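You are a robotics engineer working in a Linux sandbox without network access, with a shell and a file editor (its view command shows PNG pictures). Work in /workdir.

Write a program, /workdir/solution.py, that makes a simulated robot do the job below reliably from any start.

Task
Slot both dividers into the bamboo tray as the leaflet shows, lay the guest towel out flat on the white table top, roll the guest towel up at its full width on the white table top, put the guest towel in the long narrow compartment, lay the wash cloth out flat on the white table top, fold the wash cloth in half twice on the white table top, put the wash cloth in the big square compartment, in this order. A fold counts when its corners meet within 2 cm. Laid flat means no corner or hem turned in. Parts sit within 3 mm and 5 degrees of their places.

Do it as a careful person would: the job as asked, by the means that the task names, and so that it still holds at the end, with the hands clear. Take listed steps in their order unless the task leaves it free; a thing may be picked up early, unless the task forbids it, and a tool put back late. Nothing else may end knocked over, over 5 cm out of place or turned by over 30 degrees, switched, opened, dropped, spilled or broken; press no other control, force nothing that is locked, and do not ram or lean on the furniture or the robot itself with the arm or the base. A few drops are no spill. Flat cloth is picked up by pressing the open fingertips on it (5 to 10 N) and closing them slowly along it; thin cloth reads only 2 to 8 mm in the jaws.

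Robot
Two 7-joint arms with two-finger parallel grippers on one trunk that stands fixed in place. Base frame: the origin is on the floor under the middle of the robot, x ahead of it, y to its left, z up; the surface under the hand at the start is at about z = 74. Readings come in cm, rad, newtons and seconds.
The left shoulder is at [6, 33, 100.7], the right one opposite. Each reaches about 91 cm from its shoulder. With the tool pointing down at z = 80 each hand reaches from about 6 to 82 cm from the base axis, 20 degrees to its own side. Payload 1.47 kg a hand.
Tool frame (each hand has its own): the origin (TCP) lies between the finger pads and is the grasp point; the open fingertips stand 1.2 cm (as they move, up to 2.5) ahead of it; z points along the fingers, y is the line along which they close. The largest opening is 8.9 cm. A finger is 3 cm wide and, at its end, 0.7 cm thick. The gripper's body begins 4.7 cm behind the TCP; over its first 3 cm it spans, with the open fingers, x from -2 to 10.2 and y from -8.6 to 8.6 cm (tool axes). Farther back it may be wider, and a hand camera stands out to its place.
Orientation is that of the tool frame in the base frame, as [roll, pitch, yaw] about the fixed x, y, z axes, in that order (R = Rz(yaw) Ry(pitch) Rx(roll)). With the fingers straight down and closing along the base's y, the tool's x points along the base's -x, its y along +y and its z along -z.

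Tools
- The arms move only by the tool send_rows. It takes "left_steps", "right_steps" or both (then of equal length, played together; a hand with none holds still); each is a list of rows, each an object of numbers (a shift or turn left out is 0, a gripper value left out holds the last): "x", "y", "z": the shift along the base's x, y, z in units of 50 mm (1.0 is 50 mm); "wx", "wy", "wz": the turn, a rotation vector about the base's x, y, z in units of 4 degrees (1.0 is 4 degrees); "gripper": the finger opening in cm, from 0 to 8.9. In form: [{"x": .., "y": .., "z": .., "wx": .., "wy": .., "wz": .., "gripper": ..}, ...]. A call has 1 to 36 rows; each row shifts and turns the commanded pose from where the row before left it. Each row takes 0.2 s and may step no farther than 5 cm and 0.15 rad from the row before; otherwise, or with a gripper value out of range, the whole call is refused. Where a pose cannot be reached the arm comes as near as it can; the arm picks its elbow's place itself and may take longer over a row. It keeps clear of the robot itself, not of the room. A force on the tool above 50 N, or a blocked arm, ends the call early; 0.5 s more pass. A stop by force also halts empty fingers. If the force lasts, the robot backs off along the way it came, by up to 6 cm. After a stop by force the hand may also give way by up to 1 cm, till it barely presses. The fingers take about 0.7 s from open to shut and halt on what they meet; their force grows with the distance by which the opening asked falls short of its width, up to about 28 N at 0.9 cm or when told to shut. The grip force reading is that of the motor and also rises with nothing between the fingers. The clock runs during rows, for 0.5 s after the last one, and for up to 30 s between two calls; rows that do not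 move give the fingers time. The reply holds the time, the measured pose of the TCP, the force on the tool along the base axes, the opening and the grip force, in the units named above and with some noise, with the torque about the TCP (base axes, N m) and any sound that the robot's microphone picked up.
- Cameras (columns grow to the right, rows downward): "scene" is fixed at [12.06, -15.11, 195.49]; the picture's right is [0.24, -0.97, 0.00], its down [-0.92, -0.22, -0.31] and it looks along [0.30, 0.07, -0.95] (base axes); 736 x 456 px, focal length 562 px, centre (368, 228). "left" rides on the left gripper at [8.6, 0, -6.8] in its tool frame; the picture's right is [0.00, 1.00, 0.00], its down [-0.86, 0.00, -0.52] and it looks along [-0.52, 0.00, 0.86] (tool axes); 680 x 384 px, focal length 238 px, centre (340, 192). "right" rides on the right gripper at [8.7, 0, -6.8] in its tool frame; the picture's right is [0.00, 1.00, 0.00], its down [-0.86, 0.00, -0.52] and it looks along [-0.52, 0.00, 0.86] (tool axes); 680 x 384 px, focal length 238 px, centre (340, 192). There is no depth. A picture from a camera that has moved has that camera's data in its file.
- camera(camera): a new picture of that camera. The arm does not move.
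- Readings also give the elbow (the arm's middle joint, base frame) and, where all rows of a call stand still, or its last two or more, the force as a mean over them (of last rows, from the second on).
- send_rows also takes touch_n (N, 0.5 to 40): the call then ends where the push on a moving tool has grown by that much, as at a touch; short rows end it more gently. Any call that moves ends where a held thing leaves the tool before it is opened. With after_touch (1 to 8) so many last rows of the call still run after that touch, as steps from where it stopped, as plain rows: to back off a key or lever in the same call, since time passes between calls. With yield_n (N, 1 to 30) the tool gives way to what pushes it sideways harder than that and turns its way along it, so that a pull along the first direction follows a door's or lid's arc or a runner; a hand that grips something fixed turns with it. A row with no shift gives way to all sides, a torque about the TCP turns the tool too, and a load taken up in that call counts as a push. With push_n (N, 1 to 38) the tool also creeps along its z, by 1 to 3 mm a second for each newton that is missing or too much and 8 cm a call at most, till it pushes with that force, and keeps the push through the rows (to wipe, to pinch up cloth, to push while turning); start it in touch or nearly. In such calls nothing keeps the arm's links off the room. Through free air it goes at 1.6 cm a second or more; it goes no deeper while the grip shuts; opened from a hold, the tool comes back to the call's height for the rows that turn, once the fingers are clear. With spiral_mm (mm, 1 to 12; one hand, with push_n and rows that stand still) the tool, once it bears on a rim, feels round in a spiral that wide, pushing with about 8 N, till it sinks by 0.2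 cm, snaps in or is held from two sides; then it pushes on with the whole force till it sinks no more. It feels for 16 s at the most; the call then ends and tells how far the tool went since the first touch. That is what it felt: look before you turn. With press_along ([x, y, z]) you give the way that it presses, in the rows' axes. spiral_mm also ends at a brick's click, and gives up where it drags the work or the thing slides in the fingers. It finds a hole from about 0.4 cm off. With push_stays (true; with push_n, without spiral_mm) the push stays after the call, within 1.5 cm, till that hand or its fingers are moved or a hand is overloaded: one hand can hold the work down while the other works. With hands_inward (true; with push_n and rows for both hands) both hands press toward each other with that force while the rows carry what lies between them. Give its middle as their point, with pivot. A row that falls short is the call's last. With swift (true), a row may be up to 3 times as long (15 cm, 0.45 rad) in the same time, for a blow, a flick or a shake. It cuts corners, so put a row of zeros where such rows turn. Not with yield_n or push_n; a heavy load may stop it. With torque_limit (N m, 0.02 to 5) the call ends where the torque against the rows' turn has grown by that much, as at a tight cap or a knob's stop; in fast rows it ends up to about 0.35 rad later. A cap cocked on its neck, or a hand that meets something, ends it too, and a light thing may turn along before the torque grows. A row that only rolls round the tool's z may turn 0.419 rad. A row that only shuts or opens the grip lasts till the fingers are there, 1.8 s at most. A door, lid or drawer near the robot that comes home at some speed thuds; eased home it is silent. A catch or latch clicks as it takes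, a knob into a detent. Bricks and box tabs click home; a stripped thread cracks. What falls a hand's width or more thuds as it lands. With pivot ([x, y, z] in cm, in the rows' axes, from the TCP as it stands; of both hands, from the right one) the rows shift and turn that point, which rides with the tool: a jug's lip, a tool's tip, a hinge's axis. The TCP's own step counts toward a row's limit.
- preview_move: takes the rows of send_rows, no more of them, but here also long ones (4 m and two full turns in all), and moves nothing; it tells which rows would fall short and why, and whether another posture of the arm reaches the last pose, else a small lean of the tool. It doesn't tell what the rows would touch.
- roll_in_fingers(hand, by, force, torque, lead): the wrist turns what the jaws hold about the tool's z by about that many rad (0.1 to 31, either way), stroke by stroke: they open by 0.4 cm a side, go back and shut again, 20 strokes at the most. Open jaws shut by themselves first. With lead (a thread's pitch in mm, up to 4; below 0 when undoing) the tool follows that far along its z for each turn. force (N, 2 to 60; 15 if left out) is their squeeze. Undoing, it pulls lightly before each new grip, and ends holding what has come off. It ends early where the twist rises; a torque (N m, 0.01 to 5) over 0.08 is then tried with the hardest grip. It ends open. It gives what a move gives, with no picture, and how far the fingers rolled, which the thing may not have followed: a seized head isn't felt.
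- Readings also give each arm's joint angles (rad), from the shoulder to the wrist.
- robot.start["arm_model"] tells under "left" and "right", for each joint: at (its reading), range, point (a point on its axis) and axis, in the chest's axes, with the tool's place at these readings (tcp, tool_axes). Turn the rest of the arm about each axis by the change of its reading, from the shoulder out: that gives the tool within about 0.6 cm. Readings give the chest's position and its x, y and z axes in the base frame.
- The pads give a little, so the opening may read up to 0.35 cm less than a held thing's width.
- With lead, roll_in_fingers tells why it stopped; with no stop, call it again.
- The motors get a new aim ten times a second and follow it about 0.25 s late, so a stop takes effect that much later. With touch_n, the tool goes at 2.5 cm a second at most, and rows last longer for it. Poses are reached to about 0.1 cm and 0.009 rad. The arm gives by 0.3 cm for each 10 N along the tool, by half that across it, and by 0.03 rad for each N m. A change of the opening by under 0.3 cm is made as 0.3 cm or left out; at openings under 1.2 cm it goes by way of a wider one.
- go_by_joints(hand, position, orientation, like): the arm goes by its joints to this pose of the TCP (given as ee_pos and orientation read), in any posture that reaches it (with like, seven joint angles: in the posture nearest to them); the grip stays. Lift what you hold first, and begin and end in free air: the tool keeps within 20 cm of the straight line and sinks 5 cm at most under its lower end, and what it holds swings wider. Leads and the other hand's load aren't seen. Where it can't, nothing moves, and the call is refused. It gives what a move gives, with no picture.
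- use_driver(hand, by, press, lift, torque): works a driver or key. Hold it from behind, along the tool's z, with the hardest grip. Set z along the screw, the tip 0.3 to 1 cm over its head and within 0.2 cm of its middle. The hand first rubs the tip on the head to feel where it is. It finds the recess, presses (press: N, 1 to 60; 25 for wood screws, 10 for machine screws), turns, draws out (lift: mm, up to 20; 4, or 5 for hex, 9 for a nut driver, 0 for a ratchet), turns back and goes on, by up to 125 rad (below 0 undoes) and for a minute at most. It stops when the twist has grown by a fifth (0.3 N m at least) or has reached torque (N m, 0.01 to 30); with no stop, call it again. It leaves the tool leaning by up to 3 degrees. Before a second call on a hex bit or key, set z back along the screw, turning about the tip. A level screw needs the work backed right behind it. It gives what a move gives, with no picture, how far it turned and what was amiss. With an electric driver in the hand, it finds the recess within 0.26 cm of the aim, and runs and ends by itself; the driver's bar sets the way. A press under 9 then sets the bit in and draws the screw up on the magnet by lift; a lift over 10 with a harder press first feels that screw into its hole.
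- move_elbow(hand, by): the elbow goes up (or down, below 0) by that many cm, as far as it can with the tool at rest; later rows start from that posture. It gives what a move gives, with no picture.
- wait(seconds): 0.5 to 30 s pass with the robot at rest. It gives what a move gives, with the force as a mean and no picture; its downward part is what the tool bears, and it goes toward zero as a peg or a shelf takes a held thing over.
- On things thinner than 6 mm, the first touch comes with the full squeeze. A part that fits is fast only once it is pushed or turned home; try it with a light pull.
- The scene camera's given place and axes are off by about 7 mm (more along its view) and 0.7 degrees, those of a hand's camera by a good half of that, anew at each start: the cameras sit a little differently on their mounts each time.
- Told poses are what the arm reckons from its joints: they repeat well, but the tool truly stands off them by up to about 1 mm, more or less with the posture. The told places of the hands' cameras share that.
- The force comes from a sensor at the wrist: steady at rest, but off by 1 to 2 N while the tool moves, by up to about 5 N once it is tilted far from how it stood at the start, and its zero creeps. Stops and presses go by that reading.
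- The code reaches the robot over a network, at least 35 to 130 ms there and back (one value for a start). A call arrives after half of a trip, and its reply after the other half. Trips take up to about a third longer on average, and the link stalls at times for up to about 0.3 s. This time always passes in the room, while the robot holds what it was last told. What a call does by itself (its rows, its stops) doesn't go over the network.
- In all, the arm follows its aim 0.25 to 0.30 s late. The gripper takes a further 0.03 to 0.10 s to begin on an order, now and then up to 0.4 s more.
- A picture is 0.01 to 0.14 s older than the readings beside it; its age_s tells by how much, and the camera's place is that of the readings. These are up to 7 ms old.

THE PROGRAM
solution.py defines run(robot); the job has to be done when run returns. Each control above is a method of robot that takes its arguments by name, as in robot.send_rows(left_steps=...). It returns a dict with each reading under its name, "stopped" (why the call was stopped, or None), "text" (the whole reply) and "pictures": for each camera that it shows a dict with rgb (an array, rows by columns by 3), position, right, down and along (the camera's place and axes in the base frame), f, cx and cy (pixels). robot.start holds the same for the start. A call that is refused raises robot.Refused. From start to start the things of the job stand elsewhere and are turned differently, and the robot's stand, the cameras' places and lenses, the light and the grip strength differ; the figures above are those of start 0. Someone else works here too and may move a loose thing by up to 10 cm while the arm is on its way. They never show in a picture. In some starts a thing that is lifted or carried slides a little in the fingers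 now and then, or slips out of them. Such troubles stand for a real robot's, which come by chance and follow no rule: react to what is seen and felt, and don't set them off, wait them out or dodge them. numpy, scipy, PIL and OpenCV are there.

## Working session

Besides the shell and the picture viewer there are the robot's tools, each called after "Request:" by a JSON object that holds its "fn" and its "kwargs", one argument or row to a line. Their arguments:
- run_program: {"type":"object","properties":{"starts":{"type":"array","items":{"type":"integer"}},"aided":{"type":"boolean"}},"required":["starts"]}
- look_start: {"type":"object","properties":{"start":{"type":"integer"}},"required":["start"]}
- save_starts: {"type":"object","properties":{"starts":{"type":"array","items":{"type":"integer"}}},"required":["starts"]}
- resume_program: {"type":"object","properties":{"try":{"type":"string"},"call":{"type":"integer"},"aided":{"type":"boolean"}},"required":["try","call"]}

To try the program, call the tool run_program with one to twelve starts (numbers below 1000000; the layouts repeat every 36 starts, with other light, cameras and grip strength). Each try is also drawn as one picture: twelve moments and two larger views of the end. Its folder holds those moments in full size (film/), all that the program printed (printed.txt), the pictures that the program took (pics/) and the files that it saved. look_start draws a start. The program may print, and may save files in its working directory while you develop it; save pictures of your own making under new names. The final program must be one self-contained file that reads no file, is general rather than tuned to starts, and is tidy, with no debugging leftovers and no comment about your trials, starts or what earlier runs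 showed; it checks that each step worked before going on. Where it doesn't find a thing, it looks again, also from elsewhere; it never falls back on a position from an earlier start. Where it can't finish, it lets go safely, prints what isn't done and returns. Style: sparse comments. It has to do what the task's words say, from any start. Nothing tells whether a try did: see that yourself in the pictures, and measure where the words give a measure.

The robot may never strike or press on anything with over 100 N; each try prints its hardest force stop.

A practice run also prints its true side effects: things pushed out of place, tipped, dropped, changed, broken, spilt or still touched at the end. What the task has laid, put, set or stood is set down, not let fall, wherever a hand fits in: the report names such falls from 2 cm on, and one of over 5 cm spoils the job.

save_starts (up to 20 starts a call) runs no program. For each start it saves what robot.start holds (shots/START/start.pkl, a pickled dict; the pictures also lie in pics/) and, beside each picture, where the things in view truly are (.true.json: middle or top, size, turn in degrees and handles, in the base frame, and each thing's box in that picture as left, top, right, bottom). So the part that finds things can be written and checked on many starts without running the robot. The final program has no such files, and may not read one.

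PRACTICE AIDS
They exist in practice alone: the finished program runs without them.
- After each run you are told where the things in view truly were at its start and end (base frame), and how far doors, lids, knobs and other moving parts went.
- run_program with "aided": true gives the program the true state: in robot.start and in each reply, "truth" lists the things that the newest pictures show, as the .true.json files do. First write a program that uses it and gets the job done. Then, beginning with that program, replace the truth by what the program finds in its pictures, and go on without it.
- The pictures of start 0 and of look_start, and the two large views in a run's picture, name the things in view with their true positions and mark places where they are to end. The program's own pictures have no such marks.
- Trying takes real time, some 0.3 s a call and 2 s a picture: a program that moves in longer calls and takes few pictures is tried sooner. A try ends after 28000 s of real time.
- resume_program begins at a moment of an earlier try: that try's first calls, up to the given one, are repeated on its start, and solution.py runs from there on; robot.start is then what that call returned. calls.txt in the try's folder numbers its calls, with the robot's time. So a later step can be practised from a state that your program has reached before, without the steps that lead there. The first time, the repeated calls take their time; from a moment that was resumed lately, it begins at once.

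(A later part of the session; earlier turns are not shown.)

```bash
cd /workdir; cat src/cloth.py
```

```text
from wood import *

# ---------------------------------------------------------------- cloth, as seen

LYING = TABLE + 0.35
AHEAD = vec(1, 0)


class Corner:
    def __init__(self, index, xy, sides, runs):
        self.index, self.xy, self.sides, self.runs = index, xy, sides, runs
        self.inward = unit(sides[0] + sides[1])
        self.angle = math.acos(np.clip(sides[0] @ sides[1], -1, 1))
        self.quality = math.exp(-((self.angle - 1.45) / 0.6) ** 2) * (0.4 + 0.06 * sum(min(r, 5) for r in runs))


class Track:
    """A line on the table: s runs along it and t to its left."""

    def __init__(self, origin, u, length=0.0, breadth=0.0):
        self.origin, self.u, self.v, self.length, self.breadth = origin, u, perp(u), length, breadth

    def point(self, s, t=0.0):
        return self.origin + self.u * s + self.v * t

    def local(self, xy):
        return (xy - self.origin) @ np.array([self.u, self.v]).T

    def s_at(self, x):
        return (x - self.origin[0]) / self.u[0]


class Shape:
    """The outline of a cloth on the table."""

    STEP = 0.25

    def __init__(self, grid, mask):
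        self.grid, self.mask = grid, mask
        self.area, self.middle = grid.area(mask), grid.xy[mask].mean(0)
        ring = max(cv2.findContours(mask.astype(np.uint8), cv2.RETR_EXTERNAL, cv2.CHAIN_APPROX_NONE)[0], key=len)[:, 0]
        ring = ndimage.gaussian_filter1d(grid.xy[ring[:, 1], ring[:, 0]], 1.5, axis=0, mode="wrap")
        ring = np.vstack([ring, ring[:1]])
        s = np.r_[0, np.cumsum(np.linalg.norm(np.diff(ring, axis=0), axis=1))]
        t = np.arange(0, s[-1], self.STEP)
        self.ring = np.stack([np.interp(t, s, ring[:, k]) for k in (0, 1)], 1)
        if cv2.contourArea(self.ring.astype(np.float32), True) < 0:
            self.ring = self.ring[::-1]
        self.corners = self.find_corners()

    @classmethod
    def of(cls, view, kind, z=LYING, grid=Grid((18, -90), (108, 85), 0.2)):
        mask = view.kinds(grid.points(z)) == kind
        pieces = grid.pieces(ndimage.binary_fill_holes(grid.opened(grid.closed(mask, 1.0), 0.6)), 30)
        return cls(grid, pieces[0]) if pieces else None

    def stretch(self, start, count):
        return self.ring[(start + np.sign(count) * np.arange(abs(count) + 1)) % len(self.ring)]

    def find_corners(self):
        ahead, behind = (np.roll(self.ring, k, 0) - self.ring for k in (-12, 12))
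        bend = (np.arctan2(behind[:, 1], behind[:, 0]) - np.arctan2(ahead[:, 1], ahead[:, 0])) % (2 * math.pi)
        corners = []
        for i in np.flatnonzero((bend < 2.3) & (bend == ndimage.minimum_filter1d(bend, 25, mode="wrap"))):
            sides, runs = [], []
            for way in (1, -1):
                line = self.stretch(i, way * 170)
                side = unit(line[14] - line[3])
                bent = [np.abs((line[3:k] - line[3]) @ perp(unit(line[k] - line[3]))).max() > 0.25 + 0.008 * k
                        for k in range(8, 170, 4)]
                sides.append(side)
                runs.append(1.0 + (bent + [True]).index(True))
            corners.append(Corner(i, self.ring[i], sides, runs))
        return corners

    def bulge(self, a, b):
        """How far the outline from corner a on to corner b strays from a straight line."""
        line = self.stretch(a.index, (b.index - a.index) % len(self.ring))
        return float(np.abs((line - a.xy) @ perp(unit(b.xy - a.xy))).max())

    def core(self):
        depth = ndimage.distance_transform_edt(self.mask)
        return self.grid.xy[np.unravel_index(depth.argmax(), depth.shape)]

    def track(self, about):
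        """The middle line of the rectangle that fits it best, running roughly along `about`."""
        yaw = self.grid.rectangle(self.mask)[3]
        axes = Track(self.middle, heading(angle(about) + wrap(yaw - angle(about), math.pi / 2)))
        low, high = np.percentile(axes.local(self.ring), (6, 94), axis=0)
        return Track(axes.point(low[0], (low[1] + high[1]) / 2), axes.u, *(high - low))

    def ends(self, track, t):
        """Where it begins and ends along the track at this side offset."""
        s, side = track.local(self.ring).T
        s = s[np.abs(side - t) < 1.5]
        middle = (s.min() + s.max()) / 2
        return float(np.median(s[s <= middle])), float(np.median(s[s >= middle]))

    def gaps(self, track):
        """How far the outline stays from each corner of its rectangle."""
        return [np.linalg.norm(self.ring - track.point(s, t * track.breadth), axis=1).min()
                for s in (0, track.length) for t in (-0.5, 0.5)]


# ---------------------------------------------------------------- cloth, as handled

class Pinch:
    """Where the jaws close on a cloth, and the line along which they do."""

    def __init__(self, xy, across, corner=None):
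        self.xy, self.across, self.corner = xy, across, corner


class Cloth:
    def __init__(self, bench, kind, size, name):
        self.b, self.kind, self.size, self.name = bench, kind, size, name
        self.place = self.view = self.line = None
        self.yaws = {}

    # -- looking

    def look(self):
        b = self.b
        for _ in range(4):
            if self.place is None:
                self.place = self.search()
            if self.place[0] < b.front + 25 and self.place[1] < b.lane + 25:
                hand, other, yaw = "right", "left", 1.4
            else:
                hand, other, yaw = "left", "right", 0.0
            P = b.within_reach(hand, eye_pose(at(self.place - heading(yaw) * 6, TABLE + 46), yaw, -0.1))
            b.travel({hand: P, other: b.rest_pose(other)}, 92)
            b.unwind(hand, P)
            self.view = b.look(hand, P)
            shape = Shape.of(self.view, self.kind)
            if shape and norm(shape.middle - self.place) < 8:
                self.place = shape.middle
                return shape
            self.place = shape.middle if shape else None
        raise Failed(f"the {self.name} was lost from sight")

    def search(self):
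        for hand, other in (HANDS, HANDS[::-1]):
            self.b.rest(other)
            for view in self.b.overviews(hand):
                shape = Shape.of(view, self.kind)
                if shape:
                    return shape.middle
        raise Failed(f"the {self.name} was not found")

    # -- fingertips

    def tip(self, hand):
        p, R = self.b.tool(hand)
        return p + R[:, 2] * tip_reach(self.b.grip[hand])

    def reaching(self, hand, tip, yaw, lean=(0, 0), grip=0, way=None, most=1.5):
        """The pose with the fingertips at `tip`, leaning along `way` as far as the reach demands."""
        b = self.b
        away = unit((tip - b.arms[hand].shoulder)[:2])
        way = away if way is None else way * np.sign(way @ away)
        poses = []
        for extra in np.arange(0, most, 0.03):
            tilt = np.asarray(lean) + way * extra
            poses.append(pose(tip - down(yaw, tilt)[:, 2] * tip_reach(grip), yaw, tilt, grip))
            if b.slack(hand, poses[-1]) > 1.2:
                break
        return max(poses, key=lambda P: b.slack(hand, P))

    def pinch_pose(self, hand, pinch, yaw, height=0.0, grip=6.0):
        return self.reaching(hand, at(pinch.xy, TABLE + height), yaw, grip=grip, way=perp(pinch.across), most=0.9)

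    def pinch(self, pinches, yaws, grip=6.0):
        """Down till the fingertips touch, and shut them along the cloth."""
        b = self.b
        b.travel({h: self.pinch_pose(h, p, yaws[h], 5, grip) for h, p in pinches.items()}, 90)
        for hand, pinch in pinches.items():
            b.move({hand: self.pinch_pose(hand, pinch, yaws[hand], -0.5, grip)}, touch_n=3)
        b.send({h: [{"gripper": float(g)} for g in (grip, *np.linspace(grip, 0, 7), 0)] for h in pinches}, push_n=6)
        self.yaws = dict(yaws)
        return self.holding(*pinches)

    def holding(self, *hands):
        return all(self.b.width(h) > 0.12 for h in hands)

    def release(self, hands, opening=5.0):
        b = self.b
        paths = {}
        for hand in hands:
            P = b.pose(hand)
            paths[hand] = [moved(P, grip=g) for g in (opening / 2, opening, opening)] + \
                [b.within_reach(hand, backed(P, 7, opening), 0.3)]
        b.go(paths, 14)

    def stroke(self, track, spots, stations, speed):
        """Take the fingertips through stations (s, height, lean, opening), each hand offset by its (s, t)."""
        self.b.go({h: [self.reaching(h, at(track.point(s + ds, t), TABLE + z), self.yaws[h], track.u * lean, grip,
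                                     track.v, 0.5) for s, z, lean, grip in stations]
                   for h, (ds, t) in spots.items()}, speed)

    def outward(self, track, spots):
        """Yaws that close the jaws along the track, with the cameras away from each other."""
        return {h: self.b.yaw(h, track.point(*spot), angle(track.v * spot[1]) if len(spots) > 1 else angle(track.v),
                              2 * math.pi / (3 - len(spots))) for h, spot in spots.items()}

    def pinch_hem(self, track, spots, grip=4.0):
        return self.pinch({h: Pinch(track.point(*spot), track.u) for h, spot in spots.items()},
                          self.outward(track, spots), grip)

    def slide(self, shape, goal, swing=0.0):
        """Draw the heap across the table with the left hand, turning it by `swing`."""
        b = self.b
        spot = shape.core()
        yaw = b.bearing("left", spot) + 0.2
        if self.pinch({"left": Pinch(spot, perp(heading(yaw)))}, {"left": yaw}):
            end = goal + (turn(UP * swing) @ at(spot - shape.middle, 0))[:2]
            b.go({"left": [self.reaching("left", at(spot + (end - spot) * t, TABLE + 1.5), yaw + swing * t)
                           for t in np.linspace(0, 1, 6)]}, 12)
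            self.place = goal
        self.release(["left"])

    def park(self):
        """Out of the lane, lengthwise along the table's left edge."""
        b = self.b
        for _ in range(4):
            shape = self.look()
            if shape.ring[:, 1].min() > min(b.lane + 32, b.left - 24) and shape.ring[:, 0].min() > b.near + 22:
                return
            _, length, breadth, yaw = shape.grid.rectangle(shape.mask)
            self.slide(shape, vec(min(b.near + 44, 78), min(b.left - breadth / 2, b.lane + 48)), wrap(-yaw, math.pi))

    # -- laying flat

    def grips(self, shape):
        """Ways to take the cloth by two corners, the most promising first."""
        b, options = self.b, []
        for first in shape.corners:
            for second in shape.corners:
                span = norm(second.xy - first.xy)
                if not 13 < span < self.size[1] + 2.5:
                    continue
                along = unit(second.xy - first.xy)
                score = first.quality + second.quality + 0.01 * span
                if shape.bulge(first, second) < 1.5 and span > 0.8 * self.size[0]:
                    inward = perp(along)
                    pinches = [Pinch(c.xy + inward * 1.5 + along * s * 2.0, inward, c) for c, s in ((first, 1), (second, -1))]
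                    score += 1.5 * (abs(span - self.size[0]) < 3) + 0.7 * (abs(span - self.size[1]) < 3)
                else:
                    pinches = [Pinch(c.xy + c.inward * 2.0, c.inward, c) for c in (first, second)]
                for order in (pinches, pinches[::-1]):
                    swing = wrap(math.pi / 2 - angle(order[0].xy - order[1].xy))
                    if abs(swing) > 1.65:
                        continue
                    yaws = [self.camera_side(h, p, other, swing) for h, p, other in zip(HANDS, order, order[::-1])]
                    poses = [self.pinch_pose(h, p, y, 5) for h, p, y in zip(HANDS, order, yaws)]
                    lean = max(norm(P[4:6]) + (b.slack(h, P) < 0.5) for h, P in zip(HANDS, poses))
                    options.append((score - 0.15 * abs(swing) - lean - 0.5 * (lean > 0.5), lean,
                                    dict(zip(HANDS, order)), dict(zip(HANDS, yaws))))
        return sorted(options, key=lambda o: -o[0])

    def camera_side(self, hand, pinch, other, swing):
        """Of the two yaws that close along the pinch's line, the one that keeps the camera outward."""
        b = self.b

        def cost(yaw):
            twist = max(abs(yaw - b.bearing(hand, pinch.xy)), abs(yaw + swing - b.bearing(hand, vec(50, 15))))
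            return heading(yaw) @ unit(other.xy - pinch.xy) + 5 * max(twist - 2.4, 0)

        return min((b.yaw(hand, pinch.xy, angle(pinch.across) + s * math.pi / 2) for s in (1, -1)), key=cost)

    def take(self, pinches, yaws):
        self.pinch(pinches, yaws)
        self.line = math.pi / 2 + wrap(angle(self.tip("left") - self.tip("right")) - math.pi / 2)
        self.b.go({h: self.reaching(h, self.tip(h) + UP * 4, yaws[h]) for h in HANDS}, 10)
        return self.holding(*HANDS)

    def span(self):
        return norm((self.tip("left") - self.tip("right"))[:2])

    def carry(self, stations, span=None, speed=16):
        """Move both held corners, side by side, so that the point between them passes these (x, y, height)."""
        state = vec(*(self.tip("left") + self.tip("right")) / 2, self.span(), self.line)
        paths = {h: [] for h in HANDS}
        for x, y, z in stations:
            goal = vec(x, y, TABLE + z, span or state[3], math.pi / 2)
            count = int(max(norm((goal - state)[:3]) / 6, abs(goal[4] - state[4]) / 0.25)) + 1
            for s in np.linspace(state, goal, count + 1)[1:]:
                for hand, side in zip(HANDS, (0.5, -0.5)):
                    tip = s[:3] + at(heading(s[4]), 0) * side * s[3]
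                    paths[hand].append(self.reaching(hand, tip, self.yaws[hand] + s[4] - self.line))
            state = goal
        self.yaws = {h: yaw + math.pi / 2 - self.line for h, yaw in self.yaws.items()}
        self.line = math.pi / 2
        self.b.go(paths, speed)

    def pull_taut(self, most):
        b = self.b
        out = at(unit((self.tip("left") - self.tip("right"))[:2]), 0) * max(most - self.span(), 0.2) / 2
        b.move({"left": moved(b.pose("left"), *out), "right": moved(b.pose("right"), *-out)}, 5, touch_n=3)
        if not self.holding(*HANDS):
            raise Slipped(self.name)
        return self.span() - 0.4

    def lay(self, span, toward):
        """Let the hanging cloth touch down and draw it out along the lane."""
        b = self.b
        y = b.lane + max(span + 4, self.size[0]) / 2
        drop = min(self.size.prod() / (span + 4), self.size[1]) - 4
        start, end = (b.front + drop + 8, b.front + 3) if toward else (b.front - 6, b.front + drop + 2)
        self.carry([(start, y, drop + 1)], span)
        self.carry([(end + (6 if toward else -6), y, 4), (end, y, 1.0 if toward else 1.5)], span, 12)
        self.release(HANDS)
        self.place = vec(b.front + drop / 2 + 2, y)

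    def set_down(self):
        """After a slip: lower what is still held onto the lane, and let go."""
        b = self.b
        for hand in sorted(HANDS, key=b.width):
            tip, yaw = self.tip(hand), b.pose(hand)[3]
            try:
                if b.grip[hand] < 5 and self.holding(hand) and tip[2] > TABLE + 6:
                    self.place = vec(b.front + 12, b.lane + 15)
                    end = at(self.place - vec(7, 0), TABLE + 1.5)
                    b.go({hand: [self.reaching(hand, tip + (end - tip) * t, yaw) for t in (0.3, 0.6, 1)]}, 12)
            except Slipped:
                pass
            self.release([hand])
            b.rest(hand)

    def is_flat(self, shape):
        track = shape.track(AHEAD)
        return (shape.area > 0.955 * self.size.prod() and max(shape.gaps(track)) < 1.5
                and np.abs(vec(track.breadth, track.length) - self.size).max() < 1.6)

    def well_placed(self, shape):
        b, track = self.b, shape.track(AHEAD)
        margin = shape.ring + (shape.ring - shape.middle) * 0.06
        return (abs(track.u[1]) < 0.22 and shape.ring[:, 0].min() > b.near + 1.0 and track.origin[0] < b.front + 10
                and abs(shape.middle[1] - b.lane - 15) < 6
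                and np.isin(self.view.kinds(np.insert(margin, 2, LYING, 1)), (*WOOD, GREEN + YELLOW - self.kind)).mean() < 0.01)

    def spread(self, pinches, yaws, toward):
        """Lift the cloth by two corners, pull it taut and lay it down. True if it was laid toward the robot."""
        b = self.b
        home = vec(b.front + 13, b.lane + 16)
        if not self.take(pinches, yaws):
            raise Slipped(self.name)
        if self.size[0] == self.size[1]:
            self.carry([(*home, 3)])
            self.place = home
            if self.pull_taut(self.size[1] + 2) > self.size[1]:
                self.carry([(*home, 1)])
                self.release(HANDS)
                return False
        self.carry([(*home + vec(0, 3), self.size[1])])
        span = self.pull_taut(norm(self.size) + 2)
        toward = toward and abs(span - self.size[0] + 4.5) < 3
        self.lay(span, toward)
        return toward

    def flatten(self):
        b = self.b
        toward = 0
        for _ in range(16):
            shape = self.look()
            if self.is_flat(shape) and self.well_placed(shape):
                return shape
            options = self.grips(shape)
            try:
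                if not options or options[0][1] > 0.5:
                    self.slide(shape, vec(b.front + 13, b.lane + 16))
                else:
                    toward = (toward + 1) * self.spread(*options[0][2:], toward < 2)
            except Slipped:
                self.set_down()
        raise Failed(f"the {self.name} does not lie flat")
```

```bash
cd /workdir; cat src/towel.py; cat solution.py; cat dev/clothlog.py; cat dev/hooks.py
```

```text
from cloth import *

# ---------------------------------------------------------------- the guest towel

NOSE = 43.0  # the x at which the roll is kept while it grows
SPREAD = {"left": 8.0, "right": -8.0}


class Towel(Cloth):
    FLAP, TILT = 5.4, 0.6

    def __init__(self, bench):
        super().__init__(bench, GREEN, vec(27.6, 39.6), "guest towel")

    def turn_hem(self, shape):
        """The first turn: the near hem over onto the towel."""
        track = shape.track(AHEAD)
        spots = {h: (shape.ends(track, t)[0] + 1.0, t) for h, t in SPREAD.items()}
        if self.pinch_hem(track, spots):
            spots = {h: (0, t) for h, t in SPREAD.items()}
            s = min(track.s_at(max(self.b.near + 2.5, NOSE - 6)), 0)
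            k = self.FLAP / 6
            self.stroke(track, spots, [(1, 0.8, 0, 0), (s + 1, 0.8, 0, 0)], 10)
            self.stroke(track, spots, [(s + 3.4 * k, 2.5, 0, 0), (s + 6.4 * k, 4 * k, -0.3, 0),
                                       (s + 9.4 * k, 3.5 * k, -self.TILT, 0), (s + 11.4 * k, 1.7, -self.TILT, 0)], 8)
            self.let_go(track, spots, s + 11.4 * k, 1.7, -self.TILT, 1.5)
            self.place = track.point(s + 22)
        else:
            self.release(HANDS)

    def let_go(self, track, spots, s, z, lean, opening):
        """Open a little and draw the fingers out from under the layer they held."""
        out = -np.sign(lean)
        self.stroke(track, spots, [(s, z, lean, opening)] * 2 + [(s + 2.2 * out, z + 0.6, lean, opening)], 6)
        self.stroke(track, spots, [(s + 3.5 * out, z + 2, lean / 2, opening), (s + 3 * out, 8, 0, 3)], 12)

    def flip(self, track, noses, height, opening, radius):
        """Half a turn more: take the roll's near side and bring it over to the far side."""
        lean, thick = 0.44, height * 0.53
        spots = {h: (noses[h], t) for h, t in SPREAD.items()}
        self.yaws = self.outward(track, spots)

        def jaws(s, z, gap, grip):
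            return s + gap / 2 * math.cos(lean), z + gap / 2 * math.sin(lean), lean, grip

        self.b.travel({h: self.reaching(h, at(track.point(*spot), TABLE + 9), self.yaws[h], track.u * lean, opening)
                       for h, spot in spots.items()}, 90)
        stations = [jaws(s, z, opening, opening) for s, z in ((-1.5, 6), (-1, 0.4), (-0.1, 0.4))]
        for grip in np.linspace(opening, 0, 9)[1:]:
            gap = max(grip, thick)
            stations.append(jaws((opening - gap) * 0.3 - 0.1, max(0.4, 0.1 + 0.8 * thick - gap * math.sin(lean)), gap, grip))
        self.stroke(track, spots, stations + stations[-1:] * 2, 15)
        if not self.holding(*HANDS):
            return self.release(HANDS)
        spots = {h: (0, t) for h, t in SPREAD.items()}
        nose = np.mean(list(noses.values()))
        pivot = min(track.s_at(NOSE - 1.3), nose + 3)
        end = (pivot + radius + 0.5, 1.3 + 0.4 * thick, -self.TILT)
        self.stroke(track, spots, [(0.7 * nose + 0.3 * pivot - 0.9, 0.6 + 0.7 * radius, 0.17, 0), (pivot, 0.8 + radius, -0.26, 0),
                                   (pivot + 0.7 * radius, 1 + 0.7 * radius, -0.85 * self.TILT, 0), (*end, 0)], 8)
        self.let_go(track, spots, *end, thick + 0.6)
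        self.place = track.point(pivot + track.length / 2 - 3)

    def wrap_tail(self, track, noses, hems, width, height):
        """Bring the last of the towel up and over the roll."""
        spots = {h: (hems[h] - 1.0, t) for h, t in SPREAD.items()}
        if not self.pinch_hem(track, spots):
            return self.release(HANDS)
        nose, r = np.mean(list(noses.values())), height / 2 + 0.3
        far, near = nose + width - height / 2, nose + height / 2
        free = np.mean(list(hems.values())) - 2.2 - far
        stations = []
        for a in np.linspace(0.35, 3 * math.pi / 2, 14):
            centre, left = (far, free - r * a) if a <= math.pi else (near, free - r * a - (far - near))
            if left < 0:
                break
            s, z = vec(centre, r) + heading(a - math.pi / 2) * r + heading(a) * left
            stations.append((s, max(z + 0.6 * (a > 2), 2.0), self.TILT * min(a / math.pi, 1) ** 2, 0))
        spots = {h: (0, t) for h, t in SPREAD.items()}
        self.stroke(track, spots, stations, 9)
        self.let_go(track, spots, *stations[-1][:3], 1.8)
        self.place = track.point(nose + 3)

    def measure(self, height, about):
        shape = self.look()
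        track = shape.track(about)
        raised = Shape.of(self.view, self.kind, TABLE + height / 2 + 0.2)
        return (track, {h: raised.ends(track, t)[0] for h, t in SPREAD.items()},
                {h: shape.ends(track, t)[1] for h, t in SPREAD.items()})

    def roll(self, shape):
        self.turn_hem(shape)
        about = AHEAD
        for height, opening, radius in ((1.5, 4, self.FLAP - 0.6), (2.2, 4.5, self.FLAP - 0.6), (2.9, 5, self.FLAP - 1.0)):
            track, noses, hems = self.measure(height, about)
            self.flip(track, noses, height, opening, radius)
        track, noses, hems = self.measure(3.6, about)
        self.wrap_tail(track, noses, hems, self.FLAP + 0.5, 3.6)
import sys; sys.path[:0]=['/workdir/dev']
from clothlog import *
def whole(c,track,noses,w,h,l0,l1,thick,adv=0.0,out=(0.6,0.0)):
    b=c.b; spots={k:(noses[k],t) for k,t in SPREAD.items()}; c.yaws=c.outward(track,spots)
    g=min(w*math.cos(l0)+h*math.sin(l0)*0.6+1.2,8.0)
    def jaws(s,z,gap,grip,l): return s+gap/2*math.cos(l),z+gap/2*math.sin(l),l,grip
    b.travel({k:c.reaching(k,at(track.point(*sp),TABLE+10),c.yaws[k],track.u*l0,g) for k,sp in spots.items()},90)
    z0=0.15+0.7*math.sin(l0)
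    st=[jaws(-1.5,6,g,g,l0),jaws(-1,z0,g,g,l0),jaws(0.2,z0,g,g,l0)]
    for gg in np.linspace(g,thick,5)[1:]: st.append(jaws(0.2+(g-gg)*0.5,z0,gg,gg,l0))
    c.stroke(track,spots,st+st[-1:],12); c.widths=[b.width(k) for k in HANDS]
    nose=np.mean(list(noses.values())); s0=st[-1][0]+nose; spots={k:(0,t) for k,t in SPREAD.items()}
    s1=min(track.s_at(NOSE+2.2),s0+adv)
    z1=0.9+(thick/2+0.7)*math.sin(l1)
    c.stroke(track,spots,[((s0+s1)/2-.3,z1+.5,0,thick),(s1-.5,z1,-l1,thick),(s1,z1,-l1,thick)],7)
    o=thick+1.2
    c.stroke(track,spots,[(s1+out[0],z1+.3,-l1,o)]*2+[(s1+out[0]+2.5,z1+.8+out[1],-l1,o)],6)
    c.stroke(track,spots,[(s1+5,z1+3,-l1/2,o),(s1+4,9,0,3)],12)
    c.place=track.point(s1+track.length/2-3)
V=(START//36)%12
def run(robot):
    b=Bench(robot); RIG[0]=b
    try:
        b.survey(); b.find_lane()
        c,wash=Towel(b),Cloth(b,YELLOW,vec(26,26),'wash cloth')
        wash.park()
        shape=c.flatten(); log('FLAT')
        c.TILT=0.6 if V in (0,1) else 0.7
        c.turn_hem(shape)
        for n in range(7):
            h=min(1.5+n*1.0,3.2+0.2*n); w=4.8+0.3*(n-1)
            track,noses,hems=c.measure(h,AHEAD); log('measure',fmt(list(noses.values())),fmt(list(hems.values())),c.widths)
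            if n: profile(c,track,f'{track.length:.0f}')
            if track.length<17.5 or n==6: break
            if n==0: c.flip(track,noses,1.5,4,4.8)
            elif V==0: c.flip(track,noses,1.5+.3*n,3.2,3.8)
            elif V==1: c.flip(track,noses,1.5+.5*n,4.5,3.0)
            elif V==2: c.flip(track,noses,1.5+.3*n,3.2,4.6)
            elif V==3: c.flip(track,noses,2+.5*n,5.5,2.0)
            elif V==4: whole(c,track,noses,w,h,.55,.7,1.8+.3*n)
            elif V==5: whole(c,track,noses,w,h,.55,.7,0.8+.3*n)
            elif V==6: whole(c,track,noses,w,h,.7,.75,1.8+.3*n,adv=1.5)
            elif V==7: whole(c,track,noses,w,h,.3,.75,1.2+.3*n,adv=1.5)
        print('OK')
    except (Failed,Slipped) as e: print('FAILED',e); log('FAILED',e)
from hooks import *
from towel import *
import cloth, os
from PIL import Image
START=int(os.getcwd().split('start')[-1]) if 'start' in os.getcwd() else 0
def T(c): return truth().get(c.name)
N=[0]
def label(c,xy):
    t=c.true
    if not t: return '?'
    d=[norm(vec(*k[:2])-xy) for k in t['own_corners']]; i=int(np.argmin(d))
    return f'{i}@{d[i]:.1f}' if d[i]<4 else '-'
def draw(c,shape,extra=None):
    m=shape.middle; g=Grid(m-27,m+27,0.18)
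    im=sample(c.view.pic['rgb'],project(c.view.pic,g.points(LYING))); im=np.clip(im*(200/np.percentile(im,85)),0,255).astype(np.uint8)[::-1,::-1].copy()
    def uv(p): q=g.cell(p[:2]); return (int(im.shape[1]-q[0]),int(im.shape[0]-q[1]))
    for k in shape.corners: cv2.circle(im,uv(k.xy),int(2+5*k.quality),(0,0,255),1)
    if c.true:
        for i,k in enumerate(c.true['own_corners']): cv2.putText(im,str(i),uv(vec(*k)),0,.5,(255,0,0),1); cv2.circle(im,uv(vec(*k)),2,(255,0,0),-1)
    for h,p in (extra or {}).items(): cv2.line(im,uv(p.xy-p.across*3),uv(p.xy+p.across*3),(255,0,255) if h=='left' else (0,255,255),2)
    cv2.putText(im,f'{N[0]} c{c.at_call} a{shape.area/c.size[0]/c.size[1]:.2f} o{c.true and c.true.get("lies_open")}',(3,14),0,.5,(0,0,0),2)
    Image.fromarray(im).save(f'v{N[0]:02d}{c.name[0]}.png')
_look=Cloth.look
def look(c,*a,**k):
    s=_look(c,*a,**k); c.true=T(c); c.shape=s; N[0]+=1; c.at_call=CALLS[0]; draw(c,s)
    pickle.dump(dict(pic=c.view.pic,true=c.true,white=c.b.white,kind=c.kind,front=c.b.front,lane=c.b.lane,mount=c.b.mount,near=c.b.near,left=c.b.left,tray=c.b.tray),open(f'v{N[0]:02d}.pkl','wb'))
    t=s.track(AHEAD)
    log('look',N[0],c.name[0],f'a{s.area/c.size.prod():.2f}',c.true and c.true.get('lies_open'),f'o{t.origin.round(1)} {math.degrees(angle(t.u)):.0f}d {t.length:.1f}x{t.breadth:.1f} gap{max(s.gaps(t)):.1f}',c.true and c.true.get('top_z')); return s
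Cloth.look=look
_pinch=Cloth.pinch
def pinch(c,p,y,*a):
    draw(c,c.shape,p); r=_pinch(c,p,y,*a); log('pinch',[(label(c,p[h].corner.xy) if p[h].corner else h[0],c.b.width(h),round(norm(c.b.pose(h)[4:6]),2)) for h in p]); return r
Cloth.pinch=pinch
W=lambda c,*a:(fmt(a),[c.b.width(h) for h in HANDS])
trace(Cloth,'pull_taut',W); trace(Cloth,'lay',W); trace(Bench,'find_lane',lambda b:fmt((b.near,b.left,b.front,b.lane)))
_holding=Cloth.holding
def holding(c,*h): r=_holding(c,*h); c.widths=[c.b.width(k) for k in h]; return r
Cloth.holding=holding
M=[0]
def profile(c,track,tag='',s=3.0):
    """side view of the roll's left end"""
    b=c.b; end=track.point(s,track.breadth/2); yaw=angle(track.v)
    b.rest('right')
    b.travel({'left':pose(at(end+track.v*5,85),yaw,-track.v*.3)},92); b.go({'left':pose(at(end+track.v*4.7,80.5),yaw,-track.v*.45)})
    pic=b.picture('left'); M[0]+=1; k=16
    S,Z=np.meshgrid(np.arange(-9,15,1/k),np.arange(82,73,-1/k)); P=np.dstack([end[0]+S*track.u[0],end[1]+S*track.u[1],Z])
    im=sample(pic['rgb'],project(pic,P)); im=np.clip(im*(215/np.percentile(im,90)),0,255).astype(np.uint8)
    for x in range(0,24): cv2.line(im,(x*k,9*k-(10 if x%5==1 else 4)),(x*k,9*k),(255,0,0),1)
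    cv2.putText(im,f'{M[0]} {tag}',(5,16),0,.5,(0,0,255),2); Image.fromarray(im).save(f'p{M[0]:02d}.png')
    b.go({'left':pose(at(end+track.v*5,88),yaw,-track.v*.3)})
def prepared(robot,lane=None):
    resume(robot); b=Bench(robot); RIG[0]=b
    from dv import truth0
    t=truth0(START); tb=t['white table top']['top']; b.near,b.left=tb[0]-35.2,tb[1]+70.3
    b.tray=Box.standing(TRAY,t['bamboo tray']['centre'],math.radians(t['bamboo tray']['yaw']))
    for h in HANDS:
        if b.now[h+'_grasp_force']>8: b.grip[h]=0.0
    if lane is not None: b.front,b.lane=max(b.near+3.5,37),lane
    return b
def calibrated(b,run):
    import glob
    for f in sorted(glob.glob(f'/workdir/runs/{run}/v*.pkl')):
        d=pickle.load(open(f,'rb'))
        if np.abs(d['pic']['right']-pickle.load(open(f,'rb'))['pic']['right']).max()==0 and 'mount' in d: b.mount,b.white,b.front,b.lane,b.near,b.left,b.tray=d['mount'],d['white'],d['front'],d['lane'],d['near'],d['left'],d['tray']; return
import sys; sys.path[:0]=['/workdir/src','/workdir/dev']
import numpy as np, math, pickle, time, functools, traceback
import core
from core import *
np.set_printoptions(precision=2,suppress=True,linewidth=200)
LOG=open('log.txt','a',buffering=1)
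RIG=[None]
def log(*a):
    t=RIG[0].now.get('t',0) if RIG[0] else 0
    print(f'[{CALLS[0]} {t:.0f}s]',*a,file=LOG)
CALLS=[0]
def truth(rig=None): return {t['name']:t for t in (rig or RIG[0]).now.get('truth',[])}
_take=Rig.take
def take(self,r):
    RIG[0]=self; CALLS[0]+=1
    r=_take(self,r)
    for k in r:
        if 'sound' in k or 'heard' in k: log('SOUND',k,r[k])
    return r
Rig.take=take
_send=Rig.send
def send(self,rows,**o):
    try: r=_send(self,rows,**o)
    except Slipped as e: log('SLIPPED',str(e)[:50],*[(self.pose(h)[:3],self.width(h)) for h in rows]); raise
    if r and not ("touch_n" in o and "as much as was asked" in r): log("STOP",o,r[:110],*[(self.pose(h)[:3],self.force(h)) for h in rows])
    return r
Rig.send=send
def fmt(v):
    if hasattr(v,'yaw') and hasattr(v,'size'): return f'Box({v.p},{math.degrees(v.yaw):.1f})'
    if isinstance(v,(float,np.floating)): return f'{v:.2f}'
    if isinstance(v,(tuple,list)): return '('+', '.join(fmt(x) for x in v[:8])+')'
    s=str(v); return type(v).__name__ if ' object at ' in s or len(s)>150 else s
def trace(owner,name,after=None):
    f=getattr(owner,name)
    @functools.wraps(f)
    def g(*a,**k):
        r=f(*a,**k); log(name,'->',fmt(r),after(*a,**k) if after else ''); return r
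    setattr(owner,name,g)
def resume(robot):
    if 'arm_model' not in robot.start or 'left_ee_pos' not in robot.start:
        s=robot.wait(seconds=0.5); s['arm_model']=pickle.load(open('/workdir/shots/0/start.pkl','rb'))['arm_model']; robot.start=s
```

```bash
cd /workdir; cat src/wood.py; cat dev/lg.sh dev/vs.py dev/rows.py dev/drv_wood.py; cat shots/0/pics/*scene*.true.json | head -c 5000
```

```text
from bench import *

# ---------------------------------------------------------------- dividers

FLOOR = TABLE + WALL
RIM = TABLE + TRAY[2]
BITE = 2.3  # from the TCP to the middle of a divider held by its faces


def seat(tray, size):
    """Where a divider belongs. The short one's x points at the tray's wall."""
    if size is LONG:
        return Box.standing(size, tray.point(vec(CROSS[0], 0, 0)), tray.yaw + math.pi / 2, FLOOR)
    middle = (CROSS[0] + LONG[1] / 2 + TRAY[0] / 2 - WALL) / 2
    return Box.standing(size, tray.point(vec(middle, CROSS[1], 0)), tray.yaw, FLOOR)


def axes(x, z):
    return np.array([x, np.cross(z, x), z]).T


def backed(P, by, grip=None):
    return moved(P, *(frame(P)[1][:, 2] * -by), grip=grip)


class Slotter:
    """Takes a divider with the right hand and slots it into the tray."""

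    def __init__(self, bench, size, name):
        self.b, self.size, self.name = bench, size, name
        self.held = None  # the divider in the tool's frame
        self.pointing = None  # where its +x pointed when it was last held

    # -- finding and taking

    def allowed(self, xy):
        return (xy[..., 0] < self.b.near + 44) | (xy[..., 1] > self.b.left - 89)

    def only_mine(self, view):
        if self.size is SHORT:
            view.hide(seat(self.b.tray, LONG), 0.9)
        return view

    def locate(self):
        b = self.b
        for view in b.overviews("right"):
            if not b.track_tray(view):
                b.refind_tray()
            for middle, yaw in strips(self.only_mine(view), self.size[0], Grid((20, -90), (105, 45), 0.4), self.allowed):
                across = b.yaw("right", middle, yaw + math.pi / 2, math.pi)
                top = self.only_mine(b.look("right", eye_pose(at(middle - heading(across) * 3, 106), across + 0.15)))
                for middle, yaw in strips(top, self.size[0], Grid.around(middle, 26, 0.25), self.allowed)[:1]:
                    side = b.look("right", eye_pose(at(middle - heading(across) * 14, 99), across, 0.45))
                    views = [top, self.only_mine(side)]
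                    box = fit_divider(views, self.size, middle, yaw)
                    if box:
                        return right_way_long(box, views, self.pointing) if self.size is LONG else box
        raise Failed(f"the {self.name} was not found")

    def hand_pose(self, hand, p, R, grip):
        yaw, lean = split(R)
        return pose(p, self.b.yaw(hand, p, yaw), lean, grip)

    def grasp_pose(self, box):
        """Over the divider's middle, leaning only as far as the reach demands."""
        b = self.b
        goal = seat(b.tray, self.size)
        turns = [wrap(goal.yaw - box.yaw)] + [wrap(goal.yaw - box.yaw + math.pi)] * (self.size is SHORT)
        options = []
        for sign in (1, -1):
            yaw = b.yaw("right", box.p, angle(sign * box.R[:, 0]))
            for by in turns:
                end = b.yaw("right", goal.p, yaw + by)
                options.append((max(abs(yaw - b.bearing("right", box.p)), abs(end - b.bearing("right", goal.p))), sign))
        x, up = min(options)[1] * box.R[:, 0], box.R[:, 2] * np.sign(box.R[2, 2])
        away = box.R[:, 1] * np.sign(box.R[:, 1] @ (box.p - b.arms["right"].shoulder))
        for lean in np.arange(0, 0.85, 0.02):
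            z = away * math.sin(lean) - up * math.cos(lean)
            P = self.hand_pose("right", box.p + up - z * (BITE - 1), axes(x, z), 3.2 + 1.5 * lean)
            if b.slack("right", P) > 0.5:
                return P
        raise Failed(f"the {self.name} is out of reach")

    def shows(self, view, box, y, z):
        """The share of a line along the box that looks like a divider."""
        line = np.linspace(-1, 1, 40)[:, None] * vec(self.size[0] / 2 - 1.5, 0, 0) + vec(0, y, z)
        kinds = view.kinds(box.point(line))
        return (kinds == WALNUT).sum() / max((kinds != HIDDEN).sum(), 8)

    def pick_standing(self, box):
        b = self.b
        P = self.grasp_pose(box)
        view = self.only_mine(b.look("right", backed(P, 10, OPEN)))
        if max(self.shows(view, box, y, 2.4 * np.sign(box.R[2, 2])) for y in np.linspace(-0.8, 0.8, 9)) < 0.8:
            return False
        b.go({"right": backed(P, 5)})
        b.settle({"right": backed(P, 5)})
        if not b.move({"right": P}, 5, touch_n=5):
            b.send({"right": [{"gripper": g} for g in (2.0, 1.2, 0.0, 0.0)]})
            if 0.2 < b.width("right") < 0.9:
                self.take_hold(box)
                P = b.pose("right")
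                b.go({"right": backed(P, 3)}, 5)
                b.go({"right": b.within_reach("right", backed(P, 10), 0.3)}, 15)
                return True
        b.go({"right": [moved(b.pose("right"), grip=P[6]), backed(P, 10)]}, 10)
        return False

    def take_hold(self, box):
        """The jaws turn the divider into their own plane."""
        p, R = self.b.tool("right")
        sign = np.sign(box.R[:, 0] @ R[:, 0])
        self.held = Box(self.size, vec((box.p - p) @ R[:, 0], 0, BITE), np.diag([sign, -sign, -1]))

    def drag(self, box, by):
        """Slide a lying divider with a fingertip."""
        b = self.b
        away = unit((box.p - b.arms["right"].shoulder)[:2])
        for lean in np.arange(0, 0.9, 0.05):
            z = down(0, away * lean)[:, 2]
            P = pose(box.p + UP * 1.5 - z * tip_reach(0), b.bearing("right", box.p), away * lean, 0)
            if b.slack("right", P) > 1.5:
                break
        b.travel({"right": P}, 88)
        b.move({"right": moved(P, dz=-2)}, 3, touch_n=3)
        b.move({"right": moved(b.pose("right"), *by)}, 4, push_n=5)
        b.go({"right": b.within_reach("right", moved(b.pose("right"), dz=8))})

    def gripping(self, hand, box, grip, opening):
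        """The pose of a hand that has `grip`, its place and axes in the divider's frame."""
        return self.hand_pose(hand, box.point(grip[0]), box.R @ grip[1], opening)

    def pick_lying(self, box):
        """Take a fallen divider by its edges, and have it passed back by its faces."""
        b = self.b
        face = vec(0, np.sign(box.R[2, 1]), 0)
        edges = min(((face * (tip_reach(5) - 0.3), axes(vec(s, 0, 0), -face)) for s in (1, -1)),
                    key=lambda g: b.twist("right", self.gripping("right", box, g, 0)))
        P = self.gripping("right", box, edges, 6.6)
        if b.slack("right", P) < 1:
            self.drag(box, unit((b.arms["right"].shoulder - box.p)[:2]) * (3 - b.slack("right", P)))
            return False
        b.travel({"right": backed(P, 5)}, 90)
        b.settle({"right": backed(P, 5)})
        touched = b.move({"right": backed(P, -0.9)}, 3, touch_n=3)
        if (b.pose("right") - P)[2] > 0.3:
            b.go({"right": backed(P, 6)})
            aside = unit(box.R[:2, 2])
            inside = norm((box.p - b.tray.p)[:2]) < 17
            self.drag(box, aside * 2.5 * np.sign(aside @ ((b.tray.p if inside else P[:3] * vec(0, 1, 1)) - box.p)[:2]))
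            return False
        P = backed(b.pose("right"), 0.45 if touched else 0.7)
        b.go({"right": P}, 5)
        b.send({"right": [{"gripper": g} for g in (5.8, 5.2, 4.6, 3.5, 3.5)]})
        if abs(b.width("right") - self.size[2]) > 0.5:
            b.go({"right": [P, backed(P, 8)]}, 10)
            return False
        self.held = Box(self.size, -edges[0] @ edges[1], edges[1].T)
        b.go({"right": b.within_reach("right", moved(b.pose("right"), dz=12))}, 10)
        self.turn_up(face, edges)
        return True

    def turn_up(self, face, edges):
        b = self.b
        x = edges[1][:, 0]
        foot = (vec(0, 0, -BITE) - x * 7.5, axes(-x, UP))
        head = (vec(0, 0, BITE), axes(x, -UP))
        z, y = unit(vec(0, -1, -1)), unit(vec(0, -1, 1)) * face[1]
        first = Box(self.size, vec(48, 0, 92), axes(np.cross(y, z), z))
        second = Box(self.size, first.p, turn(vec(-math.pi / 4, 0, 0)) @ first.R)
        b.travel({"right": self.gripping("right", first, edges, 3.5),
                  "left": backed(self.gripping("left", first, foot, 3.5), 9)}, 94, 18)
        for giver, taker, box, grip in (("right", "left", first, foot), ("left", "right", second, head)):
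            if taker == "right":
                b.go({"left": self.gripping("left", box, foot, 0), "right": backed(self.gripping("right", box, head, 3.5), 9)}, 15)
            b.move({taker: self.gripping(taker, box, grip, 3.5)}, 6, touch_n=8)
            b.send({taker: [{"gripper": g} for g in (2.0, 1.2, 0.0, 0.0)]})
            self.check_hold(taker)
            P = moved(b.pose(giver), grip=b.width(giver) + 2.5)
            b.go({giver: [P, P, P, backed(P, 9)]}, 12)
        self.held = Box(self.size, -head[0] @ head[1], head[1].T)
        P = b.pose("right")
        b.go({"left": b.rest_pose("left"), "right": pose(moved(P, dy=-12)[:3], P[3], grip=0)}, 18)

    # -- carrying and slotting

    def in_hand(self):
        p, R = self.b.tool("right")
        return Box(self.size, p + R @ self.held.p, R @ self.held.R)

    def hand_for(self, box):
        R = box.R @ self.held.R.T
        return self.hand_pose("right", box.p - R @ self.held.p, R, 0)

    def over_seat(self, height):
        P = self.hand_for(seat(self.b.tray, self.size))
        return moved(P, dz=height - P[2])

    def carry(self):
        b = self.b
        if self.size is SHORT:
            twists = []
            for self.held in (self.held.reversed(), self.held):
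                twists.append((b.twist("right", self.over_seat(90)), self.held))
            self.held = min(twists, key=lambda t: t[0])[1]
        here = b.pose("right")
        clear = pose(vec(min(here[0], b.near + 22), here[1], 89), here[3], grip=0)
        b.go({"right": [clear, self.over_seat(89)]}, 18)

    def check_hold(self, hand="right"):
        if self.b.width(hand) < 0.2:
            raise Slipped(self.name)

    def aim(self):
        """See where the tray is now and how the divider sits in the jaws."""
        b = self.b
        for _ in range(3):
            view = b.look("right", self.over_seat(91), 88)
            self.check_hold()
            if b.track_tray(view):
                box = fit(self.in_hand(), [view], (WALNUT,), vec(0, 0.2, 0, 0, 0, 0.01), (12, 6, 3, 2))[0]
                p, R = b.tool("right")
                self.held = Box(self.size, (box.p - p) @ R, R.T @ box.R)
                return
            b.refind_tray()
        raise Failed("the tray was lost from sight")

    def square_up(self):
        """Press the divider's lower edge on the tray's rim: that levels it and tells how deep it is held."""
        b = self.b
        goal = seat(b.tray, self.size)
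        x, y, _ = TRAY / 2 - WALL / 2
        walls = [vec(-x, 0, 0), vec(x, 0, 0)] if self.size is LONG else [vec(5.9, y, 0), vec(5.9, -y, 0)]
        poses = [self.hand_for(Box.standing(self.size, b.tray.point(w), goal.yaw, RIM)) for w in walls]
        P = max(poses, key=lambda Q: min(b.slack("right", Q), 4))
        b.go({"right": [moved(P, dz=6), moved(P, dz=3.5)]}, 18)
        b.settle({"right": moved(P, dz=3.5)})
        if b.move({"right": moved(P, dz=-1.2)}, 1.8, touch_n=11):
            self.held.p[2] += b.pose("right")[2] - P[2]
        b.go({"right": moved(b.pose("right"), dz=4.5)}, 12)

    def slot(self, inset):
        """Dip one end into its slot, feel it up to the slot's back, level the divider and push it home."""
        b = self.b
        goal = seat(b.tray, self.size)
        end = -1 if self.size is SHORT else np.sign(self.held.R[0, 0])
        top, dip = (FLOOR + LONG[2] if self.size is SHORT else RIM), 0.9
        corner = vec(end * self.size[0] / 2, 0, -self.size[2] / 2)

        def stage(z, tilt):
            R = goal.R @ turn(vec(0, end * tilt, 0))
            spot = at(goal.point(corner - vec(end * inset, 0, 0)), z)
            return self.hand_for(Box(self.size, spot - R @ corner, R))

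        b.go({"right": [moved(stage(top + 1, 0.055), dz=2.5), stage(top + 1, 0.055)]}, 15)
        b.settle({"right": stage(top + 1, 0.055)})
        torque = b.feel("right")[1]

        def caught():
            return abs((b.feel("right")[1] - torque) @ goal.R[:, 1]) > 0.22

        if b.move({"right": stage(top - dip, 0.055)}, 2, touch_n=4) or caught():
            return False
        force = b.force("right")
        while inset > -1.5:
            inset -= 0.1
            b.move({"right": stage(top - dip, 0.055)}, 2)
            if (force - b.force("right")) @ goal.R[:, 0] * end > 0.8:
                self.held.p += self.held.R[:, 0] * end * (inset + 0.05)
                inset = 0.07
                break
        if b.move({"right": [stage(top - dip, 0.055), stage(RIM - dip, 0)]}, 1.5, touch_n=4) or caught():
            return False
        b.move({"right": stage(FLOOR - 1, 0)}, 3, touch_n=12)
        return b.pose("right")[2] < stage(FLOOR, 0)[2] + 1.2

    def insert(self):
        b = self.b
        for inset in (0.4, 0.7, 0.25, 1.2, 0.5, 1.8):
            self.aim()
            self.square_up()
            done = self.slot(inset)
            self.check_hold()
            P = b.pose("right")
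            if done:
                b.go({"right": [moved(P, grip=1.5), moved(P, grip=3), moved(P, grip=3), moved(P, dz=6, grip=3)]}, 12)
                return
            b.go({"right": moved(P, dz=6)}, 6)
        raise Failed(f"the {self.name} does not go into its slots")

    def seated(self):
        """Press on its top to feel that it is right down, and look."""
        b = self.b
        goal = seat(b.tray, self.size)
        P = pose(at(goal.p, FLOOR + self.size[2] + tip_reach(0)), b.pose("right")[3], grip=0)
        b.go({"right": [moved(P, dz=4), moved(P, dz=4), moved(P, dz=1.5)]}, 10)
        b.move({"right": moved(P, dz=-1)}, 2, touch_n=12)
        if abs(b.pose("right")[2] - P[2]) > 0.35:
            return False
        across = b.yaw("right", goal.p, goal.yaw + math.pi / 2, math.pi)
        view = b.look("right", eye_pose(at(goal.p[:2] - heading(across) * 12, 106), across, 0.2))
        if not b.track_tray(view):
            b.refind_tray()
            return self.seated()
        goal = seat(b.tray, self.size)
        return max(self.shows(view, goal, 0, z) for z in (1.9, 2.2, 2.5)) > 0.8 and self.shows(view, goal, 0, 4.2) < 0.2

    def run(self):
        b = self.b
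        for _ in range(8):
            try:
                box = self.locate()
                if self.pick_standing(box) if abs(box.R[2, 2]) > 0.6 else self.pick_lying(box):
                    self.carry()
                    self.insert()
                    if self.seated():
                        return
            except Slipped:
                self.pointing = self.in_hand().R[:, 0]
                b.go({h: b.within_reach(h, backed(b.pose(h), 6, 6)) for h in HANDS})
                b.rest("left")
        raise Failed(f"the {self.name} is not in its slots")
#!/bin/bash
# lg.sh RUN pattern starts...
r=$1; p=$2; shift; shift
for s in "$@"; do echo "== $s"; egrep "$p" /workdir/runs/${r}_start$s/log.txt | sed 's/  */ /g; s/stopped in row//; s/the force on the tool changed by as much as was asked; the commanded pose now [a-z]*/TOUCH/; s/the commanded pose is now the measured one//; s/array//g; s/\[ /[/g; s/ \]/]/g; s/ -> None//' | cut -c1-${W:-200}; done
import sys,glob; sys.path.insert(0,'/workdir/dev')
from dv import *
# vs.py cols width pattern...
fs=[f for p in sys.argv[3:] for f in sorted(glob.glob('/workdir/runs/'+p))]
ims=[]
for f in fs:
    im=np.array(Image.open(f).convert('RGB')); cv2.putText(im,f.split('start')[-1].split('/')[0],(3,im.shape[0]-5),0,.7,(255,0,255),2); ims.append(im)
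grid(ims,int(sys.argv[1]),int(sys.argv[2])); print(len(ims))
import sys,glob; sys.path.insert(0,'/workdir/dev')
from dv import *
# rows.py RUN pattern width maxcols [crop x0 x1]: one row per start
run,pat,w,mc=sys.argv[1],sys.argv[2],int(sys.argv[3]),int(sys.argv[4])
ims=[]
dirs=sorted(glob.glob(f'/workdir/runs/{run}_start*'),key=lambda d:int(d.split('start')[-1]))
if len(sys.argv)>5: dirs=[d for d in dirs if d.split('start')[-1] in sys.argv[5:]]
for d in dirs:
    fs=sorted(glob.glob(d+'/'+pat))[-mc:]; row=[np.array(Image.open(f).convert('RGB')) for f in fs]
    if not row: continue
    cv2.putText(row[0],d.split('start')[-1],(3,row[0].shape[0]-12),0,.7,(255,0,255),2)
    ims+=row+[np.zeros_like(row[0])]*(mc-len(row))
grid(ims,mc,w)
import sys; sys.path[:0]=['/workdir/dev']
from hooks import *
from wood import *
import wood,bench
def tr(n):
    t=truth().get(n); return (t['centre'],t['yaw'],t['tilt']) if t else None
def inhand(s,*a):
    b=s.in_hand(); return f"held {s.held.p} w {s.b.width('right')} est {fmt(b)} true {tr(s.name)}"
for n in ('locate',): trace(Slotter,n,lambda s:tr(s.name))
trace(Slotter,'take_hold',inhand); trace(Slotter,'aim',inhand); trace(Slotter,'square_up',lambda s:s.held.p); trace(Slotter,'slot',lambda s,i:i); trace(Slotter,'seated',lambda s:(tr(s.name),fmt(seat(s.b.tray,s.size))))
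for n in ('pick_lying','turn_up','drag'): trace(Slotter,n,lambda s,*a:(tr(s.name),s.b.width('right')))
trace(Bench,'unwind',lambda b,h,P:np.round(b.now[h+'_joint angles'],1))
import os
START=int(os.getcwd().split('start')[-1]); _c=Slotter.carry; done=[]
def carry(s):
    k=(START//36)%4
    if k and not done and (s.size is LONG)==(k<3):
        done.append(1); b=s.b; P=b.pose('right'); Q=s.over_seat(89)
        t=(0,.55,1,.8)[k]; b.go({'right':[pose(vec(min(P[0],b.near+22),P[1],89),P[3],grip=0),pose(vec(min(P[0],b.near+22),P[1],89)*(1-t)+t*Q[:3],P[3]*(1-t)+t*Q[3],(.1,.1),0)]}); b.send({'right':[{'gripper':3.}]*3}); raise Slipped('test')
    _c(s)
Slotter.carry=carry
_m=Rig.move
def mv(self,p,speed=22,**o):
    r=_m(self,p,speed,**o)
    if 0: log('step',self.pose('right')[:3],self.force('right'))
    return r
Rig.move=mv
trace(Bench,'calibrate',lambda b:(fmt(b.tray),tr('bamboo tray')))
def run(robot):
    b=Bench(robot)
    try:
        b.survey()
        for size,name in ((LONG,'long divider'),(SHORT,'short divider')): Slotter(b,size,name).run()
        print('OK')
    except Failed as e: print('FAILED',e); log('FAILED',e)
{"time_s": 0.0, "things": [{"name": "bamboo tray", "centre": [51.0, -46.8, 76.2], "size": [30.8, 34.2, 4.5], "yaw": 173.0, "tilt": 0, "foot_top_z": [74.0, 78.5], "box": [451, 220, 646, 349]}, {"name": "long divider", "centre": [62.0, -7.1, 76.9], "size": [32.8, 1.4, 5.0], "yaw": -108.0, "tilt": 0, "foot_top_z": [74.4, 79.4], "box": [321, 140, 448, 222]}, {"name": "short divider", "centre": [57.7, -5.6, 76.9], "size": [19.3, 0.6, 5.0], "yaw": -108.0, "tilt": 0, "foot_top_z": [74.4, 79.4], "box": [334, 172, 410, 224]}, {"name": "guest towel", "centre": [42.9, 31.3, 76.1], "corners": [[55.5, 27.5, 74.6], [41.1, 42.5, 74.8], [31.7, 27.8, 74.5], [54.7, 21.0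, 74.8]], "top_z": 79.8, "own_corners": [[31.7, 27.8, 74.5], [45.3, 20.8, 76.9], [54.7, 21.0, 74.8], [34.2, 34.5, 78.6]], "lies_open": 0.29, "box": [153, 216, 241, 277]}, {"name": "white table top", "top": [64.0, -5.0, 74.0], "size": [138.0, 68.0], "yaw": -90.0}, {"name": "long narrow compartment", "top": [61.0, -47.9, 74.6], "size": [9.5, 33.0], "yaw": 173.0}, {"name": "wash cloth", "centre": [69.7, 21.9, 76.0], "corners": [[74.3, 9.0, 74.3], [72.8, 32.5, 74.3], [60.7, 26.7, 75.3], [59.4, 19.0, 74.8]], "top_z": 79.4, "own_corners": [[74.3, 9.0, 74.3], [72.3, 23.0, 74.3], [72.8, 32.5, 74.3], [59.4, 19.0, 74.8]], "lies_open": 0.32, "box": [227, 105, 328, 172]}, {"name": "big square compartment", "top": [46.8, -39.7, 74.6], "size": [19.5, 20.0], "yaw": 173.0}, {"name": "divider rack", "centre": [59.8, -7.1, 74.9], "size": [15.1, 8.0, 1.8], "yaw": -108.0, "tilt": 0, "foot_top_z": [74.0, 75.8], "box": [343, 170, 413, 226]}, {"name": "leaflet", "centre": [84.8, -44.9, 87.3], "size": [42.0, 19.3, 26.5], "yaw": -91.0, "tilt": 0, "foot_top_z": [74.0, 100.5], "box": [464, 27, 713, 192]}]}
```

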